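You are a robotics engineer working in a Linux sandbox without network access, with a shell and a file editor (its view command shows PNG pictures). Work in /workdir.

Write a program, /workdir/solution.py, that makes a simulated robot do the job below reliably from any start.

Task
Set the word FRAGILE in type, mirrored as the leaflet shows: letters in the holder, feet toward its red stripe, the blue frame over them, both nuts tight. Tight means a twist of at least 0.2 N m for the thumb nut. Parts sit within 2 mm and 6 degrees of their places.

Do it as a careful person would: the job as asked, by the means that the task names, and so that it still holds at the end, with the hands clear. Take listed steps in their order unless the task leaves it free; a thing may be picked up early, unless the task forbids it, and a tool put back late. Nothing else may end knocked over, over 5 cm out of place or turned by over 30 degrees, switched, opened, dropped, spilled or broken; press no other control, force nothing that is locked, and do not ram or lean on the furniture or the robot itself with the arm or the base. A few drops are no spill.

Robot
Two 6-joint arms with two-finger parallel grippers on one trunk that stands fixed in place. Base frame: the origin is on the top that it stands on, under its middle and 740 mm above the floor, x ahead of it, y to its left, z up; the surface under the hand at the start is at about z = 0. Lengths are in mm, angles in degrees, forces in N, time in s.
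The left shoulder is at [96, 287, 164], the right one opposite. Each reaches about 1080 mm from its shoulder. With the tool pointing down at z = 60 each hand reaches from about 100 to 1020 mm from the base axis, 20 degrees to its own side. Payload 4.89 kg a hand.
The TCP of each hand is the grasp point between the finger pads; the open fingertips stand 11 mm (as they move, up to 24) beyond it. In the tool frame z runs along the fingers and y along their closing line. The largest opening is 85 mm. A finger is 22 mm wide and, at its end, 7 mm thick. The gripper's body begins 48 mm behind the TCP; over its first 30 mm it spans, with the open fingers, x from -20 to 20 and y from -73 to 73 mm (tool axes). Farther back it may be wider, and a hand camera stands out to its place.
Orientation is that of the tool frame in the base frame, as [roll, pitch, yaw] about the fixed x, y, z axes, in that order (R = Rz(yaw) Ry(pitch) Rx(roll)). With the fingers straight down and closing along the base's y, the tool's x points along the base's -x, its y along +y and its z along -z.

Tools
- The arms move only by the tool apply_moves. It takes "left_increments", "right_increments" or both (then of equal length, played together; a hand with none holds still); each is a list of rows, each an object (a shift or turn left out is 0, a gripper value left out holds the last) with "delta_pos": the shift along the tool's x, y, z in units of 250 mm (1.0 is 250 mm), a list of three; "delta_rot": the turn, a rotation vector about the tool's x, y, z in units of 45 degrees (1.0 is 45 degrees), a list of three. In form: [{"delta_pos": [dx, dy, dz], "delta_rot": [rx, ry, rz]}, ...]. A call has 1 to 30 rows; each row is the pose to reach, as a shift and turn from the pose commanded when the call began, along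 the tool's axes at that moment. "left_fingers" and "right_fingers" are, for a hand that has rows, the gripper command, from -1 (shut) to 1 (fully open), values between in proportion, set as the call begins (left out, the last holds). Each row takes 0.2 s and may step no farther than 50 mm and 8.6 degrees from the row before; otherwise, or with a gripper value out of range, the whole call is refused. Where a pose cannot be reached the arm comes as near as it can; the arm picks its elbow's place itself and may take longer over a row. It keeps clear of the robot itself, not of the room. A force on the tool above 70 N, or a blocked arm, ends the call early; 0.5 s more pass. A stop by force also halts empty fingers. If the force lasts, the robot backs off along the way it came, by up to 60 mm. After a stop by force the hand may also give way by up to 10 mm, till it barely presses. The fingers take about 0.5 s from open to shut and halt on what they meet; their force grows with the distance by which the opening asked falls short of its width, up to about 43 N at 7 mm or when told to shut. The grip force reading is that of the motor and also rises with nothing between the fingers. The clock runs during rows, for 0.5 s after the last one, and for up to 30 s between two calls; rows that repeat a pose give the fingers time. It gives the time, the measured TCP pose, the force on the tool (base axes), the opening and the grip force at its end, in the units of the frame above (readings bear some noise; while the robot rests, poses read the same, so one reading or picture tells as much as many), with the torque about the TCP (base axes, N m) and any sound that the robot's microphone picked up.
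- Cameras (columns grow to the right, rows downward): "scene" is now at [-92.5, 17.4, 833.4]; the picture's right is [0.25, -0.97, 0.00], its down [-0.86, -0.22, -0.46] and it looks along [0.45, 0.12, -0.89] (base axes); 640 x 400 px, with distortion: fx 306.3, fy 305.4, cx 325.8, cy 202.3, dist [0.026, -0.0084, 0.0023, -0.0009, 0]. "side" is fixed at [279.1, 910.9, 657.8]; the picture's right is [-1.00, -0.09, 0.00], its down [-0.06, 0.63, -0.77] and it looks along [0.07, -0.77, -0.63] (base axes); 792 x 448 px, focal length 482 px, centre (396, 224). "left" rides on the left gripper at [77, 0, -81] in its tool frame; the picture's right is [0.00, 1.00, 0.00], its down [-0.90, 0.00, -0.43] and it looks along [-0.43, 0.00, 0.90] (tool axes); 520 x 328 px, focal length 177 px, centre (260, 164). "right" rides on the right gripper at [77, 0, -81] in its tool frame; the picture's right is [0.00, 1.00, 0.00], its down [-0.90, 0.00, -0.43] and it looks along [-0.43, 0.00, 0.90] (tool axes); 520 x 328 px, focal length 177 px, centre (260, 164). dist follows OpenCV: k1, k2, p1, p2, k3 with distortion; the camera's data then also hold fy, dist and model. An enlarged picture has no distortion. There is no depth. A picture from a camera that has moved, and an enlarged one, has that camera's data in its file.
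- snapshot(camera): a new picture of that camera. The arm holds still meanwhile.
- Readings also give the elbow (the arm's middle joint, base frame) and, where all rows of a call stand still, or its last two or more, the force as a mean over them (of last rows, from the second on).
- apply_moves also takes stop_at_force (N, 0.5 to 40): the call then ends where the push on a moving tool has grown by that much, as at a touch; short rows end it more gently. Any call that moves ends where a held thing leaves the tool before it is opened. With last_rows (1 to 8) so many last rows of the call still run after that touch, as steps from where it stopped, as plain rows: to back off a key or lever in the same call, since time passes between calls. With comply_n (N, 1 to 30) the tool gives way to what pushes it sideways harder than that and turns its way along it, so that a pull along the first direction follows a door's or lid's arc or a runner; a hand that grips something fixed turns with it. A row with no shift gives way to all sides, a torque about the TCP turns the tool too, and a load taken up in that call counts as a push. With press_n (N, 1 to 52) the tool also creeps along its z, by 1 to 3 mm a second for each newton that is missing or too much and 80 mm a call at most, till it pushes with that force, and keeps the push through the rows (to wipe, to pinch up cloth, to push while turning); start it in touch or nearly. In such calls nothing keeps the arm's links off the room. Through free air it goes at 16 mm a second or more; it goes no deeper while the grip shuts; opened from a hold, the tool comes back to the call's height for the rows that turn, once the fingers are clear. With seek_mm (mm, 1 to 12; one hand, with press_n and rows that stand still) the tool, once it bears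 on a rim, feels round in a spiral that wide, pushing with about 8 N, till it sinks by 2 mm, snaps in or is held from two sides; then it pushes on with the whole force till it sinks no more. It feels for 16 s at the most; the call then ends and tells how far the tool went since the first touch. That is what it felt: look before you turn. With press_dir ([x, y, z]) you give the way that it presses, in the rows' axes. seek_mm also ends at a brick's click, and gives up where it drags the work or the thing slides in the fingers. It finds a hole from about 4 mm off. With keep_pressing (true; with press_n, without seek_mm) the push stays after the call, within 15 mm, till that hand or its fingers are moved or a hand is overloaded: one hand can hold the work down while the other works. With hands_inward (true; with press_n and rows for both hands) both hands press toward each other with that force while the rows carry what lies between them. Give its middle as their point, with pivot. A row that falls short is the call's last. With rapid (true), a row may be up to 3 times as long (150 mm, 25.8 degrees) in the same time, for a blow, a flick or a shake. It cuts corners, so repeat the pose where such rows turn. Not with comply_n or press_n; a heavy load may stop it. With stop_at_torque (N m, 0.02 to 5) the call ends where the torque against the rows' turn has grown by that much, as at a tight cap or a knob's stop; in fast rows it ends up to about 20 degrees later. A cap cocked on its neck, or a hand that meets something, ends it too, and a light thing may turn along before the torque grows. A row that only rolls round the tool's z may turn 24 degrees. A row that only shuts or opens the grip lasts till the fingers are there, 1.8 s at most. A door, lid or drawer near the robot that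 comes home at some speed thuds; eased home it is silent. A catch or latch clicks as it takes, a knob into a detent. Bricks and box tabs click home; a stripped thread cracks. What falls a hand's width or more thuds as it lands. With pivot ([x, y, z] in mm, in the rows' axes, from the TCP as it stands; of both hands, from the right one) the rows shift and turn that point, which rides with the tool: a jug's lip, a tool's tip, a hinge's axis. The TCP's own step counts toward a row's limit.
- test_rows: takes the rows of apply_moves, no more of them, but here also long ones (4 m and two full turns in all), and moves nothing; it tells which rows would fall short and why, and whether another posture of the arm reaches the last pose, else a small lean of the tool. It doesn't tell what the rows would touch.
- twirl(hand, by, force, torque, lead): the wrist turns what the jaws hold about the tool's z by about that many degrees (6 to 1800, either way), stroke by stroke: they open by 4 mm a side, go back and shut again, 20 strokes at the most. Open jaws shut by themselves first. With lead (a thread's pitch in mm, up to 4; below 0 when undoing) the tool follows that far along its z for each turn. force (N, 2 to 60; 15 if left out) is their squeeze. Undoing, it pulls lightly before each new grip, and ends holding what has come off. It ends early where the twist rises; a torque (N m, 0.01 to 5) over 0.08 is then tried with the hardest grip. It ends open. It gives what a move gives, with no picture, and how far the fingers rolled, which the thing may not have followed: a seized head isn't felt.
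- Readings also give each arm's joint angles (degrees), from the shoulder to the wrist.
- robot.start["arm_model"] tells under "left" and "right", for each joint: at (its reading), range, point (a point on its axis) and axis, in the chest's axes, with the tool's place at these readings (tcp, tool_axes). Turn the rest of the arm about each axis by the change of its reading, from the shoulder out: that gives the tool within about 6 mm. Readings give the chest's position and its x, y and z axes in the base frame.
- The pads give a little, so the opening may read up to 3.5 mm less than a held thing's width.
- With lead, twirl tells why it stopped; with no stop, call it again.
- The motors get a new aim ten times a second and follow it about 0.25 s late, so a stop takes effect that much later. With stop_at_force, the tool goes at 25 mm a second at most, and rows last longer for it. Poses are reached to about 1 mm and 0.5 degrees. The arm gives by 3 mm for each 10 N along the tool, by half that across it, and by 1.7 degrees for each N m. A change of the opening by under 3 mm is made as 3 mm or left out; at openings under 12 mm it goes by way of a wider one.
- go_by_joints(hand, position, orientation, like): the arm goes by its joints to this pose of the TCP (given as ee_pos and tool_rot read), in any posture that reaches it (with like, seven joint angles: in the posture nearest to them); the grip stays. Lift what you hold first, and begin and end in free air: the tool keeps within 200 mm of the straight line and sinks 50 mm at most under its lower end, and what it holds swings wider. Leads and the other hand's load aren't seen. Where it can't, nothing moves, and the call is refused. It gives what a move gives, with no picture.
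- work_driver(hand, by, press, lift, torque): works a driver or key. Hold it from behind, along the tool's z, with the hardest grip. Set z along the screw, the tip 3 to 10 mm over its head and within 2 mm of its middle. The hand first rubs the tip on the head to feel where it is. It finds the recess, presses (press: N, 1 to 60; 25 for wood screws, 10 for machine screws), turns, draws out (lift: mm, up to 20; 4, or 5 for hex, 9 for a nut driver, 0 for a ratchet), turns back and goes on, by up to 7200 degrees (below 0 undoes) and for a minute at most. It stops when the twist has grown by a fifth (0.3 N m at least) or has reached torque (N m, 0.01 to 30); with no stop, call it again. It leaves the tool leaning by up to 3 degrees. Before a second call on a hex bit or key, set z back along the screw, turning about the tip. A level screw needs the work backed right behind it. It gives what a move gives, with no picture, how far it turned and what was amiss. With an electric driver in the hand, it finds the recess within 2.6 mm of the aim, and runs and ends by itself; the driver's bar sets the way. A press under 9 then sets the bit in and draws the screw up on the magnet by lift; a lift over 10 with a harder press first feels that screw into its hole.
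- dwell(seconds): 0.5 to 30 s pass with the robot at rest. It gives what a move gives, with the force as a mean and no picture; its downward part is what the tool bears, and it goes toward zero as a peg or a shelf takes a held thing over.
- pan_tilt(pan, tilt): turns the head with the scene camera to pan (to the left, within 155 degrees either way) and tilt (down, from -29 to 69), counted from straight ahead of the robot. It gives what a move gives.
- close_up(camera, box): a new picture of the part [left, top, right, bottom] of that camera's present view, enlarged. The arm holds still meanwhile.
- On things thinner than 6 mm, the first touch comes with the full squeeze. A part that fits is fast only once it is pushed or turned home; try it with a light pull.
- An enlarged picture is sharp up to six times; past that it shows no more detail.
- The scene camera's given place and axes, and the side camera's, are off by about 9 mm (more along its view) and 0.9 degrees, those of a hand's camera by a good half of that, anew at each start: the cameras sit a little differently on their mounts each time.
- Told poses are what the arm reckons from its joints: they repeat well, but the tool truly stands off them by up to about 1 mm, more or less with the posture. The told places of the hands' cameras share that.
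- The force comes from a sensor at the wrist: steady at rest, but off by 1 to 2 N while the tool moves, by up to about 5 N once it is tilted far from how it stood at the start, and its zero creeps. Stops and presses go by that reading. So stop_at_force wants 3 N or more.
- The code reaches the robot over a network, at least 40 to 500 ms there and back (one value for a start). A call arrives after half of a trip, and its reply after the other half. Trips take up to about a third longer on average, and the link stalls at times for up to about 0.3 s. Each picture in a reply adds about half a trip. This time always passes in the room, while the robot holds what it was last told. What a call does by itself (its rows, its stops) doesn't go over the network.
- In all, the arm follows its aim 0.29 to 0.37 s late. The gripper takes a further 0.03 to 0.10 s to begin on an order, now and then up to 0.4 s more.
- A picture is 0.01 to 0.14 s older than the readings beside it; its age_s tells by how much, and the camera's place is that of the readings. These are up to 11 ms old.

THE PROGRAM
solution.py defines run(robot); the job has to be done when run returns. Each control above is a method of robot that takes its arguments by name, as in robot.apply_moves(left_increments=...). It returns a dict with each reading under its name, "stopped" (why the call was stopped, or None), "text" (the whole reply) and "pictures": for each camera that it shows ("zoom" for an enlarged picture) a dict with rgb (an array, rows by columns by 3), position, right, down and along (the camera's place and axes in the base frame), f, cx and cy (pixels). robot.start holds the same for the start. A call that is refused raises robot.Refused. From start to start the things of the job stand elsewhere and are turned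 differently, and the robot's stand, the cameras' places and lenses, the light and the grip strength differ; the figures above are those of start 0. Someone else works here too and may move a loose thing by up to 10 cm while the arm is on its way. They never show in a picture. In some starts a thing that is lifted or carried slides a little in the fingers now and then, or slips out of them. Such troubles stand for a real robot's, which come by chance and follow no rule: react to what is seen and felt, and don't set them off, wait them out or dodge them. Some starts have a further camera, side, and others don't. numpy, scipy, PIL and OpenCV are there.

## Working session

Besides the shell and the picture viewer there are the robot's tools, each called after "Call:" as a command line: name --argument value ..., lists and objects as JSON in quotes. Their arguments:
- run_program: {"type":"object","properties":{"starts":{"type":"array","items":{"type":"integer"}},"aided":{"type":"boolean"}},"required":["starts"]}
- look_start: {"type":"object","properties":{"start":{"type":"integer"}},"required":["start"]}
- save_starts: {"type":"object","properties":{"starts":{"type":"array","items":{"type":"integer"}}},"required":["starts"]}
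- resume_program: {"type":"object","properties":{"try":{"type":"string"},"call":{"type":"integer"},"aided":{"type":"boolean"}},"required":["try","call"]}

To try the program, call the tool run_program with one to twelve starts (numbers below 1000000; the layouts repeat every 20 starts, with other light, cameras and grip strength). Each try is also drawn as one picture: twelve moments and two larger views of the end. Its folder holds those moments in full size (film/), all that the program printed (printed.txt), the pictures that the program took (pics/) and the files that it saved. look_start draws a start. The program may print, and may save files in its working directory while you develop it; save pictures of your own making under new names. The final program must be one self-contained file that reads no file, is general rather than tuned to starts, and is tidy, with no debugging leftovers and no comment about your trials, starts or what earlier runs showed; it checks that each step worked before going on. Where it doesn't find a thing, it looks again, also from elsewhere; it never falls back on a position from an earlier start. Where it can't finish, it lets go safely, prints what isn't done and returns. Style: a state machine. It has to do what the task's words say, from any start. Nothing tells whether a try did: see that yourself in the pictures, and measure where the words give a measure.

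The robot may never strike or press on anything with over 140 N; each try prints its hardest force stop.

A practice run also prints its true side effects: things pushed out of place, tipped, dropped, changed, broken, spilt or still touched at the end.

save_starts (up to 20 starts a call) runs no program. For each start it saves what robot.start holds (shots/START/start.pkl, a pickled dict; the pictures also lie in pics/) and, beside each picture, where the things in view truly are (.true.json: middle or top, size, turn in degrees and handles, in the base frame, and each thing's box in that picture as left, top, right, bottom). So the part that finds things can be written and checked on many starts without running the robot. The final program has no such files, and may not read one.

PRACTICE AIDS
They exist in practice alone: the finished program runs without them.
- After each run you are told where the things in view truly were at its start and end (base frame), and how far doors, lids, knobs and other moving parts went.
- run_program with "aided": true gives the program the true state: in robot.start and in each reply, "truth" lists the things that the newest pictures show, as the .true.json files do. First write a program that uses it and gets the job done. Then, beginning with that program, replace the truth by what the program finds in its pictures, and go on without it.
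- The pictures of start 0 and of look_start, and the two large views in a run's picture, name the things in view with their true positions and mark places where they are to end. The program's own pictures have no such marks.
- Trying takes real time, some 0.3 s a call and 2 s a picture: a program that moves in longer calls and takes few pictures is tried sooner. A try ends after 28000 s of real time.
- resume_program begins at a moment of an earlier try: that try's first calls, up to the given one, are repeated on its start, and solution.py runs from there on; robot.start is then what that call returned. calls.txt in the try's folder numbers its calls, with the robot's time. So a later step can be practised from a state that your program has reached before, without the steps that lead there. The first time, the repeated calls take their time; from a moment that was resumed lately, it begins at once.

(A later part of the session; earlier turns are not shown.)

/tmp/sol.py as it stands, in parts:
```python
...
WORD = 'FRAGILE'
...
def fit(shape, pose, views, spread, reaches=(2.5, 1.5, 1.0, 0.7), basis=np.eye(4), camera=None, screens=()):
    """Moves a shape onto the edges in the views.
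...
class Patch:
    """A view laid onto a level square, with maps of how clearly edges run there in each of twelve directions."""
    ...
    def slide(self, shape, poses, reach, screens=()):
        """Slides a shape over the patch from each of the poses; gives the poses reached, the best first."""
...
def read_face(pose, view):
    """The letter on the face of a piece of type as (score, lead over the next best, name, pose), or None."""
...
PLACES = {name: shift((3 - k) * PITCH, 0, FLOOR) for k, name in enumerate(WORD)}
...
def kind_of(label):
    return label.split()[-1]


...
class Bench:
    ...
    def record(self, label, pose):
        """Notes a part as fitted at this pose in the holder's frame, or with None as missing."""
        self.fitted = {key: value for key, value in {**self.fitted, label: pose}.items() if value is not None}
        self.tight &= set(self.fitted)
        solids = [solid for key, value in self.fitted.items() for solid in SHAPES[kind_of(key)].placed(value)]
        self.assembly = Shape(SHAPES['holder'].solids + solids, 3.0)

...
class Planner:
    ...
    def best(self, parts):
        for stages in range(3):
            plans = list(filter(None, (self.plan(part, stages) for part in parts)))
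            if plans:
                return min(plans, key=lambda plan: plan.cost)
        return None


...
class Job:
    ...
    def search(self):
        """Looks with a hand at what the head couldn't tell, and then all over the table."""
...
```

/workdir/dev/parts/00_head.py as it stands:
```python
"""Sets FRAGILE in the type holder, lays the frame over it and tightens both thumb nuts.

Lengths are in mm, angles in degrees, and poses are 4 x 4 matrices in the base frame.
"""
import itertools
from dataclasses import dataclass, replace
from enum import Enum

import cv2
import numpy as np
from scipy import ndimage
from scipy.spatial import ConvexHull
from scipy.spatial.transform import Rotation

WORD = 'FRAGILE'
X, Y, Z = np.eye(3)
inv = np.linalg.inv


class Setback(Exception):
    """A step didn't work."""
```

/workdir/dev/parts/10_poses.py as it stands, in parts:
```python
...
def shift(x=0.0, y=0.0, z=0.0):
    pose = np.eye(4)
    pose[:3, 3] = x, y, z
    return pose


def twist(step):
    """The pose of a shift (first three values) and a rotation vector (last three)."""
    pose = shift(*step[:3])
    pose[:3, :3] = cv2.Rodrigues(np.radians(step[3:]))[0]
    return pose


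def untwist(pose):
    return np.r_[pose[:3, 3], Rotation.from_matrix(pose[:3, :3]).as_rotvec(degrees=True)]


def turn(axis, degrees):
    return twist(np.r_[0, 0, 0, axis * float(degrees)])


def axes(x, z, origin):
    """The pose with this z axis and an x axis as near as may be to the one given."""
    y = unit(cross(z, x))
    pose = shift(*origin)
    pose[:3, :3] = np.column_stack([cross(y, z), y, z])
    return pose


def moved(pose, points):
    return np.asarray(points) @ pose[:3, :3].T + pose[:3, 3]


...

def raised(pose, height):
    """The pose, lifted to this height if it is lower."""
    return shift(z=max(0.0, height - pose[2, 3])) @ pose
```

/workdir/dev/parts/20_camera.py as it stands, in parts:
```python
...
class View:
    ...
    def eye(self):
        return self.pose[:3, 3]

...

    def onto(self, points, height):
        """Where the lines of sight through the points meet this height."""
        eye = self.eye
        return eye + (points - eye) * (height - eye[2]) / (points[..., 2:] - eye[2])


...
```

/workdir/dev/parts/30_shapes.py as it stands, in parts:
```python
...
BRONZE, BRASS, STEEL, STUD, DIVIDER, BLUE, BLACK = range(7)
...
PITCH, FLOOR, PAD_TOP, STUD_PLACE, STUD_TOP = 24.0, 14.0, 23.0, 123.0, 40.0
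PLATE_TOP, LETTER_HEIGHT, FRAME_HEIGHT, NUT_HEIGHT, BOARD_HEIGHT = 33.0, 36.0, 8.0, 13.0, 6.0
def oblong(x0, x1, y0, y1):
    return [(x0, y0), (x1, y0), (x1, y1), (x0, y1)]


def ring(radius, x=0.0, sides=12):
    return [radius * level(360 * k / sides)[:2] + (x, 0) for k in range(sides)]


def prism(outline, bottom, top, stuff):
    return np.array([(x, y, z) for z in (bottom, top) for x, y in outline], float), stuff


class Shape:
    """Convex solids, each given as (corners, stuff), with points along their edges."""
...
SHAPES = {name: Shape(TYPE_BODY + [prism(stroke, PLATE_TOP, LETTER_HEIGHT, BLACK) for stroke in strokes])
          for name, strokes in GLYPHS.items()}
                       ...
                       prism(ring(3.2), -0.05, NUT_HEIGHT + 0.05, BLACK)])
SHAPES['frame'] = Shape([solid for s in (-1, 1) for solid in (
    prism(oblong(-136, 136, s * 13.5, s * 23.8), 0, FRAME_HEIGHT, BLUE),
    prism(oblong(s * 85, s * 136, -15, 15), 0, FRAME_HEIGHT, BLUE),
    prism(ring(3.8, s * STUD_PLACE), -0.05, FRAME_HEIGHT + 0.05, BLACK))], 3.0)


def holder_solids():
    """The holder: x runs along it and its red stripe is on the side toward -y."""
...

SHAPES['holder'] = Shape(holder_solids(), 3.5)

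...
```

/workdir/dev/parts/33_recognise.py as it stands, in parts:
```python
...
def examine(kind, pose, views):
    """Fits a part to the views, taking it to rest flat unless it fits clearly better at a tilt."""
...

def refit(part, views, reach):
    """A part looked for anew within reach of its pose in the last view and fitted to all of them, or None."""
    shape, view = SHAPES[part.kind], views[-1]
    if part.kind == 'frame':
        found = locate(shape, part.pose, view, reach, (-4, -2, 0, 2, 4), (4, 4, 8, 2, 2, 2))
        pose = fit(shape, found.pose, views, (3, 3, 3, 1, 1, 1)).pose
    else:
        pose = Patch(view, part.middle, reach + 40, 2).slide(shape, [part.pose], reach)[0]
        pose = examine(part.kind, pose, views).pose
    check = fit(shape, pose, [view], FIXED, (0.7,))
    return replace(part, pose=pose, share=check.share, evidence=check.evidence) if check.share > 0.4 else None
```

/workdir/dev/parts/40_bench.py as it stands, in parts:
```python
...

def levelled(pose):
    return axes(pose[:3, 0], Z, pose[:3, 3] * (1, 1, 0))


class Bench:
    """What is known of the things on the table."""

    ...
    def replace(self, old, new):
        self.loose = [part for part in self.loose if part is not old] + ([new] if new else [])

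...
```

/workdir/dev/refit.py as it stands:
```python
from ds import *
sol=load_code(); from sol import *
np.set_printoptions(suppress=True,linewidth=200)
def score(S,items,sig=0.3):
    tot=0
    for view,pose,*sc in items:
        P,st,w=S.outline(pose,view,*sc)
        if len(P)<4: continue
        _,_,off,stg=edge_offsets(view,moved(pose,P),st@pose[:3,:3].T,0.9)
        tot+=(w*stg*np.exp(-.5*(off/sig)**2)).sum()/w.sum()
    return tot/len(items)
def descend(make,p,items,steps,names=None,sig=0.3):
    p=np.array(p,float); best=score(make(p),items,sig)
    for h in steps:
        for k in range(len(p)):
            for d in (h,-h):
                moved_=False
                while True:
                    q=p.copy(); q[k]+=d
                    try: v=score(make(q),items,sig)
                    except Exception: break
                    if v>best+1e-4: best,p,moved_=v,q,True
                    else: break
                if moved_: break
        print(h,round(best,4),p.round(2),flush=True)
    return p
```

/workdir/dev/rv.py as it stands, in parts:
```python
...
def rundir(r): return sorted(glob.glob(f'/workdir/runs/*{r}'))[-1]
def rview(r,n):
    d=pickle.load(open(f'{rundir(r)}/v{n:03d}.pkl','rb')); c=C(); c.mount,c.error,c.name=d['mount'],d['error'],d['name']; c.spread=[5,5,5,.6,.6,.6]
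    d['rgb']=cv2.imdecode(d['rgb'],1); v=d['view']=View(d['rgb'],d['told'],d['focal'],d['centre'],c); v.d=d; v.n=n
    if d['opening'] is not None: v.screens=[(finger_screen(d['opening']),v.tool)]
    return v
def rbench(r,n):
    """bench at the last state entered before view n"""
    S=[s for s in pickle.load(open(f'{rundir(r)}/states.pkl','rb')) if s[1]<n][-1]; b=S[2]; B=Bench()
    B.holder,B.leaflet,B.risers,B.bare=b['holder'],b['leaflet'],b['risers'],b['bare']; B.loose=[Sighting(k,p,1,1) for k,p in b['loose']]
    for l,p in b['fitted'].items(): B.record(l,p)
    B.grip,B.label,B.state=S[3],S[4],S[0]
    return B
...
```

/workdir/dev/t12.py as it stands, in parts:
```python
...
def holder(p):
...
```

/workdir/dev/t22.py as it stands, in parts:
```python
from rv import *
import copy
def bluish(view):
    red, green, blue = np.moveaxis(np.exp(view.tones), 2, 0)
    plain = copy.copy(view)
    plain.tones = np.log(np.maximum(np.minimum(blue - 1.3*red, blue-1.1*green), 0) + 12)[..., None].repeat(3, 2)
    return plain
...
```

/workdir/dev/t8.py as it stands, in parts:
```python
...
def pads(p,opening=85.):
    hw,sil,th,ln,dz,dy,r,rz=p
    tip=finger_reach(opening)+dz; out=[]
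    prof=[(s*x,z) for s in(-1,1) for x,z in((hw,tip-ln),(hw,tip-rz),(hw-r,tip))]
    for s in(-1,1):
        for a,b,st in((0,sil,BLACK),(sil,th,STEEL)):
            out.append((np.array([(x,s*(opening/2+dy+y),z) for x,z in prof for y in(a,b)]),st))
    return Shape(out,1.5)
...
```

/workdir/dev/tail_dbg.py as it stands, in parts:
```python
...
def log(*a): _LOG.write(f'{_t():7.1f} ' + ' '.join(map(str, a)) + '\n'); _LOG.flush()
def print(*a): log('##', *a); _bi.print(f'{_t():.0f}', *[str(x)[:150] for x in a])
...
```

View /tmp/v/a.png

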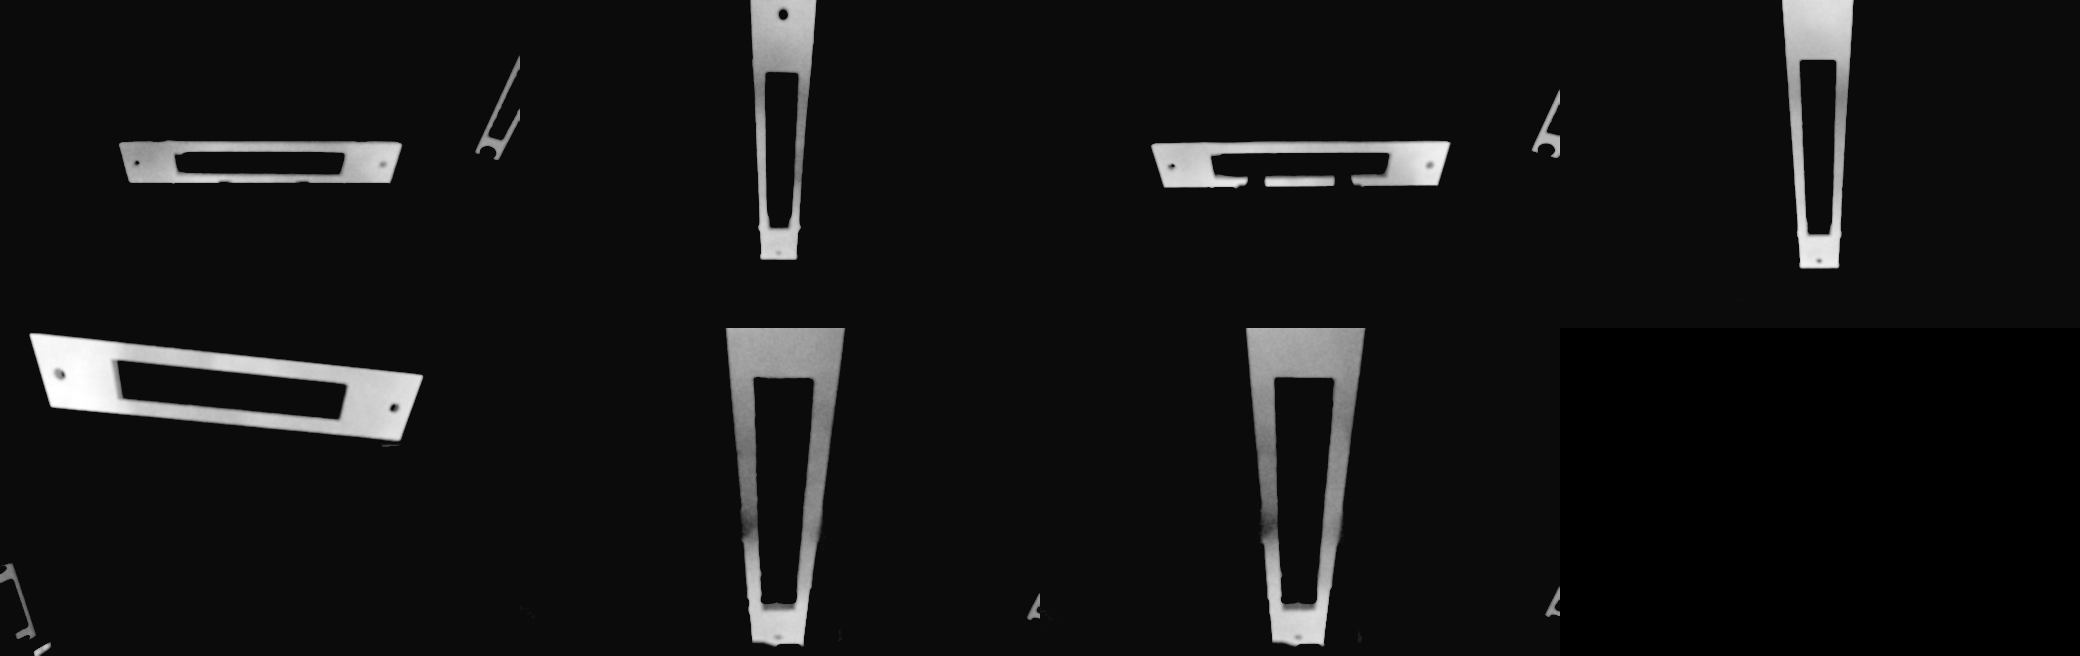

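```bash
cd /workdir/dev; cp -r parts /tmp/parts_v1; python - <<'E'
import re
def sub(f,a,b,n=1):
    s=open('parts/'+f).read(); assert s.count(a)>=1,(f,a); assert n==0 or s.count(a)==n,(f,a,s.count(a)); open('parts/'+f,'w').write(s.replace(a,b))
sub('00_head.py','import itertools\n','import copy\nimport itertools\n')
sub('20_camera.py','''    def onto(self, points, height):''','''    def bluish(self):
        """This view with nothing left in it but what is blue."""
        red, green, blue = np.moveaxis(np.exp(self.tones), 2, 0)
        view = copy.copy(self)
        view.tones = np.dstack([np.log(np.maximum(np.minimum(blue - 1.3 * red, blue - 1.1 * green), 0) + 12)] * 3)
        return view

    def onto(self, points, height):''')
sub('30_shapes.py','''SHAPES['frame'] = Shape([solid for s in (-1, 1) for solid in (
    prism(oblong(-136, 136, s * 13.5, s * 23.8), 0, FRAME_HEIGHT, BLUE),
    prism(oblong(s * 85, s * 136, -15, 15), 0, FRAME_HEIGHT, BLUE),
    prism(ring(3.8, s * STUD_PLACE), -0.05, FRAME_HEIGHT + 0.05, BLACK))], 3.0)
''','''

def frame_solids():
    """The frame: x runs along it, and its window is bevelled underneath."""
    def section(inner, outer):
        return (outer, 0), (outer, FRAME_HEIGHT), (inner, FRAME_HEIGHT), (inner, 1), (inner + 1.5, 0)

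    solids = []
    for s in (-1, 1):
        solids.append((np.array([(x, s * y, z) for x in (-136, 136) for y, z in section(13.5, 23.9)]), BLUE))
        solids.append((np.array([(s * x, y, z) for y in (-18, 18) for x, z in section(84.9, 136)]), BLUE))
        solids.append(prism(ring(3.8, s * STUD_PLACE), -0.05, FRAME_HEIGHT + 0.05, BLACK))
    return solids
''')
sub('30_shapes.py','''SHAPES['holder'] = Shape(holder_solids(), 3.5)''','''SHAPES['frame'] = Shape(frame_solids(), 3.0)
SHAPES['holder'] = Shape(holder_solids(), 3.5)''')
s=open('parts/33_recognise.py').read()
s=s[:s.index('def refit(')]+'''def fit_part(kind, pose, views, spread, basis=np.eye(4)):
    """Fits a part; the frame goes by its colour first, so that it doesn't catch on the edges of other things."""
    if kind != 'frame':
        return fit(SHAPES[kind], pose, views, spread, basis=basis)
    pose = fit(SHAPES[kind], pose, [view.bluish() for view in views], spread, (5, 4, 3, 2, 1.5, 1.5), basis).pose
    return fit(SHAPES[kind], pose, views, spread, (1.3, 1, 0.7, 0.7), basis)


def best_fit(fits):
    return max(fits, key=lambda found: found.share)


def find_frame(pose, view, reach):
    """The frame within reach of a pose: lying much as expected, or else at any height and tilt."""
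    shape, spread = SHAPES['frame'], (5, 5, 6, 4, 4, 2)
    patch = Patch(view.bluish(), moved(pose, shape.middle), 160 + reach, 1.2)
    pose = patch.slide(shape, [pose @ turn(Z, way) for way in range(-8, 9, 2)], reach)[0]
    found = fit_part('frame', pose, [view], spread)
    if found.share > 0.65:
        return found
    flat = levelled(pose)[:3, :3]
    guesses = [axes(flat[:, 0], Z, view.onto(pose[:3, 3], height)) @ twist(np.r_[0, 0, 0, roll, pitch, 0])
               for height in range(4, 60, 13) for roll in range(-60, 61, 15) for pitch in (-10, 0, 10)]
    fits = [fit_part('frame', guess, [view], spread) for guess in patch.slide(shape, guesses, 12)[:10]]
    return best_fit(fit_part('frame', best.pose, [view], spread) for best in (found, best_fit(fits)))


def refit(part, views, reach):
    """A part looked for anew within reach of its pose in the last view and fitted to all of them, or None."""
    shape, view = SHAPES[part.kind], views[-1]
    if part.kind == 'frame':
        pose = fit(shape, find_frame(part.pose, view, reach).pose, views, (3, 3, 3, 2, 1, 1)).pose
    else:
        pose = Patch(view, part.middle, reach + 40, 2).slide(shape, [part.pose], reach)[0]
        pose = examine(part.kind, pose, views).pose
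        for height in (0, BOARD_HEIGHT):
            rise = height - moved(pose, shape.corners)[:, 2].min()
            if abs(rise) < 2.5:
                pose = shift(*(view.eye - part.middle) * rise / (view.eye - part.middle)[2]) @ pose
    found = fit(shape, pose, [view], (2, 2, 0.01, 0.01, 0.01, 1), (1.5, 1, 0.7))
    return replace(part, pose=found.pose, share=found.share, evidence=found.evidence) if found.share > 0.45 else None


def in_fingers(kind, grip, view):
    """Fits a part that was taken with this grip, though it may since have slid down or swung between the pads."""
    shape, tool = SHAPES[kind], view.tool
    drops = {'frame': (0, 4), 'nut': range(0, 9, 2)}.get(kind, range(0, 19, 2))
    firm, slack = (1.5, 0.25, 1.5, 0.4, 0.4, 0.4), (3, 0.4, 3, 0.5, 3, 0.5)
    slid = best_fit(fit_part(kind, shift(z=-drop) @ tool @ inv(grip), [view], firm, tool) for drop in drops)
    if slid.share > (0.65 if kind == 'frame' else 0.84):
        return slid
    swings = [shift(z=-drop) @ tool @ shift(z=18) @ turn(Y, way) @ shift(z=-18) @ inv(grip)
              for drop in drops[::2] for way in (0, *np.outer((3, 7, *range(12, 85, 8)), (-1, 1)).flat)]
    patch = Patch(view, moved(slid.pose, shape.middle), np.ptp(shape.corners) / 2 + 40, 2)
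    swung = best_fit(fit_part(kind, pose, [view], slack, tool) for pose in patch.slide(shape, swings, 12)[:6])
    return swung if swung.share > slid.share + 0.06 else slid


'''
open('parts/33_recognise.py','w').write(s)
sub('40_bench.py','''def levelled(pose):
    return axes(pose[:3, 0], Z, pose[:3, 3] * (1, 1, 0))


''','')
sub('10_poses.py','''def raised(pose, height):''','''def levelled(pose):
    """The pose laid flat on the table."""
    return axes(pose[:3, 0], Z, pose[:3, 3] * (1, 1, 0))


def raised(pose, height):''')
E
cat > t23.py <<'E'
# in-hand fits over logged runs
from rv import *
import re
from multiprocessing import Pool
def jobs(r):
    S=pickle.load(open(rundir(r)+'/states.pkl','rb')); L=open(rundir(r)+'/log.txt').read().split('\n'); out=[]; kind=None
    for l in L:
        m=re.search(r' best (\w+) (left|right)',l)
        if m: kind=m.group(1)
        m=re.search(r'see_held v(\d+)',l)
        if m: out.append((int(m.group(1)),kind))
    if r.endswith('142'): out.append((114,'A'))
    return [(r,n,k,[(i,s[3]) for i,s in enumerate(S) if s[0]=='carry' and s[1]<n][-1]) for n,k in out]
def one(j):
    r,n,k,(i,g)=j; v=rview(r,n); t=time.time(); f=in_fingers(k,g,v)
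    d=untwist(inv(v.tool)@f.pose@g); c=moved(inv(v.tool)@f.pose,SHAPES[k].middle)-moved(inv(g),SHAPES[k].middle)
    return (r,i,k,n,c[0],c[2],d[4],f.share,time.time()-t)
if __name__=='__main__':
    J=[j for r in sys.argv[1:] for j in jobs(r)]
    R=Pool(2).map(one,J)
    for key,grp in itertools.groupby(R,lambda x:x[:3]):
        grp=list(grp); print(key[0][-3:],key[2],grp[0][3],' | '.join(f'{x[4]:.1f} {x[5]:.1f} {x[6]:.1f}d {x[7]:.2f}' for x in grp[:5]),f'{max(x[8] for x in grp):.1f}s')
E
export OMP_NUM_THREADS=1; python t23.py 018_start140 018_start141 018_start142 018_start150
```

```text
140 E 26 -1.5 1.4 -0.5d 0.90 | -1.7 1.6 -0.5d 0.86 | -1.7 1.5 -0.7d 0.89 | -1.7 1.6 -0.4d 0.88 0.4s
140 F 33 -1.4 1.3 -0.4d 0.88 0.1s
140 L 37 -1.1 0.6 -0.2d 0.86 0.1s
140 G 41 -1.4 1.5 -0.0d 0.86 | -1.4 1.4 -0.1d 0.84 0.1s
140 A 46 -0.8 -0.4 -0.3d 0.86 | -1.1 -0.1 -0.4d 0.85 0.3s
140 I 75 -0.9 0.7 -0.1d 0.88 | -0.8 0.5 -0.0d 0.88 0.0s
140 A 80 -0.2 0.2 0.4d 0.88 | -0.3 0.3 0.4d 0.86 | -0.2 3.9 0.1d 0.89 | -0.4 4.4 0.3d 0.84 | -0.5 4.4 0.4d 0.88 0.1s
140 R 89 -0.3 0.5 -0.2d 0.86 | -0.7 1.0 -0.1d 0.89 | -0.5 0.8 -0.0d 0.86 | -0.5 0.7 -0.2d 0.90 0.1s
140 L 96 -0.7 1.0 4.4d 0.88 | -0.3 0.4 4.1d 0.89 0.3s
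140 frame 101 -2.1 0.1 0.2d 0.72 | -1.8 0.1 0.2d 0.70 | -1.8 0.1 0.1d 0.68 | -1.8 0.1 0.1d 0.72 | -1.8 0.1 0.4d 0.72 0.6s
141 G 26 0.4 1.8 -0.0d 0.89 | 0.0 2.2 -0.4d 0.87 0.1s
141 R 31 -1.2 7.2 -0.5d 0.80 | -1.6 7.8 -0.5d 0.89 | -1.7 7.9 -0.5d 0.90 | -1.7 7.8 -0.5d 0.87 | -1.7 7.9 -0.5d 0.85 0.4s
142 E 18 -2.1 0.8 -0.3d 0.94 | -2.0 0.7 -0.3d 0.95 | -1.0 -0.1 0.2d 0.89 0.4s
142 L 24 -0.8 1.9 0.1d 0.90 | -0.7 1.7 -0.1d 0.90 0.1s
142 R 29 -0.7 0.6 -0.1d 0.89 | 0.2 -0.2 0.4d 0.84 0.4s
142 F 35 0.3 -1.1 0.1d 0.86 | -0.4 -0.8 -1.7d 0.90 | -1.1 0.1 -0.2d 0.88 | -1.3 0.3 -0.1d 0.91 0.3s
142 L 62 -0.3 -1.0 0.2d 0.85 | -1.4 0.4 2.7d 0.94 0.3s
142 I 67 -0.4 0.4 -0.1d 0.89 | -0.6 0.6 -0.2d 0.93 | -0.6 0.7 0.0d 0.87 0.0s
142 G 73 -0.3 0.3 -0.4d 0.92 | -0.1 0.1 -0.3d 0.89 0.1s
142 G 101 -0.6 1.2 -0.3d 0.89 | -0.6 1.2 -0.4d 0.89 | -0.3 1.0 -0.3d 0.90 | -0.7 1.3 -0.5d 0.89 0.1s
142 R 108 -0.2 -0.7 -0.1d 0.89 0.1s
142 I 135 -1.7 2.1 3.9d 0.93 | -1.7 2.2 4.3d 0.92 0.3s
142 L 140 0.2 0.4 -0.3d 0.93 | 0.3 0.3 -0.2d 0.89 0.1s
142 A 146 -0.7 -0.7 0.3d 0.92 0.1s
142 A 167 -0.7 0.6 -0.1d 0.93 | -0.7 0.5 -0.1d 0.93 0.1s
142 L 172 -2.1 0.2 -2.4d 0.92 0.3s
142 A 114 10.3 17.1 -31.7d 0.90 0.3s
150 I 26 -0.4 3.2 -0.3d 0.93 | -0.0 2.6 -0.2d 0.87 | -0.6 3.6 -0.1d 0.92 0.1s
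150 R 32 -0.4 2.0 0.0d 0.93 0.1s
150 A 36 -0.3 6.9 -0.1d 0.93 | -0.3 6.8 -0.2d 0.92 | -0.2 6.7 -0.1d 0.92 0.1s
150 G 42 -0.4 1.0 -0.1d 0.95 0.1s
150 E 46 -0.1 0.9 0.0d 0.93 | -0.1 0.9 -0.2d 0.93 | -0.2 1.1 -0.0d 0.94 | -0.1 1.0 -0.1d 0.91 0.1s
150 I 75 -0.3 0.9 0.2d 0.89 0.0s
150 R 79 -0.3 4.8 -0.1d 0.91 | -0.6 5.3 -0.1d 0.92 | 0.1 4.4 -0.2d 0.91 0.1s
150 L 86 -0.9 0.5 -0.4d 0.90 0.1s
150 F 89 -0.2 -0.3 0.2d 0.92 0.1s
150 F 93 -1.5 6.4 0.1d 0.89 | -1.1 6.0 0.0d 0.88 | -1.3 6.2 0.0d 0.88 | -1.1 6.0 0.0d 0.85 0.1s
150 L 101 -1.2 0.9 -0.1d 0.94 0.1s
150 L 104 -0.7 4.2 -0.1d 0.90 | -0.9 4.4 -0.1d 0.86 | -1.1 4.5 -0.1d 0.86 | -0.8 4.1 -0.1d 0.85 0.1s
150 A 132 -0.7 2.1 -0.6d 0.90 0.1s
150 G 160 -0.3 1.6 0.5d 0.92 | -0.4 1.7 0.4d 0.93 0.1s
150 L 190 -1.2 2.0 -0.2d 0.90 0.1s
150 R 194 -0.3 2.2 -0.6d 0.90 0.1s
150 L 223 -0.6 2.9 -0.8d 0.88 | -0.6 3.0 -0.8d 0.87 0.1s
150 R 228 -1.7 3.4 -0.2d 0.88 | -1.8 3.4 -0.3d 0.88 0.1s
150 L 258 -0.2 2.3 0.0d 0.87 | -0.6 2.5 0.4d 0.85 | -0.3 2.1 0.5d 0.88 | -0.4 2.3 0.5d 0.87 0.1s
150 R 265 -0.1 3.2 -0.5d 0.90 | -0.1 3.3 -0.5d 0.89 | 0.1 3.0 -0.5d 0.87 0.1s
150 L 296 -0.1 2.4 -0.7d 0.86 | 0.7 1.8 -0.1d 0.85 | 0.2 2.1 -0.6d 0.86 | 1.1 1.3 0.0d 0.87 | -0.3 2.7 -0.6d 0.85 0.1s
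150 R 306 1.5 0.2 0.5d 0.86 | 1.5 0.0 0.5d 0.84 0.4s
150 L 336 -0.3 1.6 -0.0d 0.91 0.1s
150 R 340 -0.8 0.7 0.3d 0.92 | -1.1 1.1 0.3d 0.94 0.1s
150 L 370 -0.6 2.3 -0.8d 0.90 | -0.1 2.1 -0.3d 0.90 0.1s
150 R 375 1.6 0.5 4.5d 0.92 | 1.5 0.5 4.4d 0.95 | 1.5 0.6 4.5d 0.96 | 1.6 0.5 4.4d 0.93 | 1.4 0.6 4.6d 0.96 0.4s
```

```bash
cd /workdir/dev; cat > sub.py <<'E'
def sub(f,a,b,n=1):
    s=open('/workdir/dev/parts/'+f).read(); assert s.count(a)>=1,(f,a); assert n==0 or s.count(a)==n,(f,a,s.count(a)); open('/workdir/dev/parts/'+f,'w').write(s.replace(a,b))
def between(f,a,b,new):
    s=open('/workdir/dev/parts/'+f).read(); i=s.index(a); j=s.index(b,i) if b else len(s); open('/workdir/dev/parts/'+f,'w').write(s[:i]+new+s[j:])
E
export OMP_NUM_THREADS=1; cat > t24.py <<'E'
# seated shares in holder views, registered per view
from rv import *
import re
from multiprocessing import Pool
def one(j):
    r,ns,t=j; vs=[rview(r,n) for n in ns]; B=rbench(r,ns[0]); B2=rbench(r,ns[-1]+1); B.holder=B2.holder
    S=pickle.load(open(rundir(r)+'/states.pkl','rb')); ever=set(l for s in S if s[1]<ns[0] for l in s[2]['fitted'])
    for l in ever: B.record(l,PLACES[l])
    for v in vs:
        f=fit(B.assembly,B.holder,[v],(2,2,2,.3,.3,.6)); v.told=B.holder@inv(f.pose)@v.told
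    out=[]
    for l in list(WORD)+['frame','first nut']:
        screens=B.screens(but=l)+[(SHAPES['holder'],B.holder)]
        f=fit(SHAPES[kind_of(l)],B.holder@PLACES[l],vs,(1.5,1.5,1.2,1.5,1.5,2),screens=screens); p=inv(PLACES[l])@inv(B.holder)@f.pose
        faces=[x for x in (read_face(f.pose,v) for v in vs) if x] if l in WORD else []
        b=max(faces,key=lambda x:x[0],default=None)
        out.append(f"{l[:2]}{'+' if l in ever else '-'}{f.share:.2f}/{np.abs(p[:3,3]).max():.1f}"+(f"/{b[2]}{b[0]:.2f}" if b else ''))
    return f'{r[-3:]} {t} '+' '.join(out)
J=[]
for r in ('018_start140','018_start142','018_start150'):
    for l in open(rundir(r)+'/log.txt'):
        m=re.search(r'([\d.]+) +holder_views \[(\d+), (\d+)\]',l)
        if m: J.append((r,[int(m.group(2)),int(m.group(3))],m.group(1)))
print('\n'.join(Pool(2).map(one,J[:13])))
E
python t24.py
```

```text
140 44.5 F-0.14/0.7 R-0.16/0.3/T0.33 A-0.17/1.9/L0.31 G-0.28/0.9/L0.32 I-0.22/0.7/L0.41 L-0.19/1.5/T0.42 E-0.13/0.6 fr-0.26/2.4 fi-0.13/1.3
140 274.1 F+0.60/0.6/F0.92 R-0.21/1.6 A+0.63/0.3 G+0.61/0.6/G0.84 I-0.19/1.8 L+0.60/0.6 E+0.61/0.2/E0.85 fr-0.23/1.1 fi-0.12/0.4
140 594.9 F+0.61/0.4/F0.90 R+0.60/0.7/R0.86 A+0.65/0.4 G+0.40/1.7/A0.57 I+0.69/0.9 L+0.67/0.6/L0.89 E+0.63/0.3/E0.85 fr-0.24/1.0 fi-0.12/0.2
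140 843.3 F+0.58/0.2/F0.87 R+0.58/0.7/R0.80 A+0.66/0.4 G+0.38/0.9/A0.55 I+0.66/0.8 L+0.65/0.7/L0.90 E+0.62/0.4/E0.85 fr-0.24/1.0 fi-0.11/0.5
142 46.7 F-0.17/1.6/T0.42 R-0.19/1.5/T0.42 A-0.26/1.8/L0.41 G-0.32/1.5/L0.34 I-0.19/1.4/P0.36 L-0.17/1.7/T0.47 E-0.22/0.7/F0.50 fr-0.28/2.2 fi-0.18/0.7
142 282.6 F+0.70/0.3/F0.94 R+0.68/0.3 A-0.18/1.2 G-0.27/1.3/L0.35 I-0.27/1.5 L+0.70/0.7 E+0.75/0.8/E0.88 fr-0.32/1.4 fi-0.21/0.6
142 509.6 F+0.69/0.2/F0.94 R+0.66/0.3/R0.89 A-0.20/1.3 G+0.62/0.4 I+0.75/0.4 L+0.74/0.6/L0.96 E+0.75/0.5/E0.89 fr-0.31/1.2 fi-0.21/0.7
142 719.4 F+0.70/0.5/F0.94 R+0.66/0.4 A-0.18/1.9 G+0.70/0.3/G0.88 I+0.69/0.4 L+0.72/0.7 E+0.75/0.5/E0.87 fr-0.29/1.4 fi-0.19/0.1
142 888.8 F+0.71/0.5/F0.94 R+0.65/0.5 A-0.17/1.6 G+0.70/0.3/G0.89 I+0.75/0.4 L+0.71/0.8 E+0.77/0.7/E0.88 fr-0.32/1.1 fi-0.21/0.6
150 54.5 F-0.16/0.8 R-0.22/1.6/L0.51 A-0.27/1.1/L0.50 G-0.28/0.4/L0.34 I-0.22/1.0/F0.33 L-0.22/1.2/T0.42 E-0.22/0.5 fr-0.28/2.4 fi-0.12/0.4
150 306.4 F-0.16/1.2/L0.64 R+0.74/0.3 A+0.71/0.3 G+0.79/0.1/G0.92 I+0.68/0.7 L-0.24/0.6 E+0.75/0.6/E0.95 fr-0.24/2.3 fi-0.12/1.0
150 829.5 F+0.76/0.4/F0.96 R+0.77/0.5/R0.93 A+0.75/0.3 G+0.77/0.8 I+0.72/0.5 L+0.77/0.5/L0.96 E+0.77/0.5/E0.93 fr-0.26/2.3 fi-0.12/0.8
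150 934.0 F+0.74/0.4/F0.96 R+0.76/0.7 A+0.71/0.4 G+0.76/0.3/G0.93 I+0.70/0.5 L+0.74/0.3 E+0.77/0.3/E0.94 fr-0.23/1.8 fi-0.12/0.8
```

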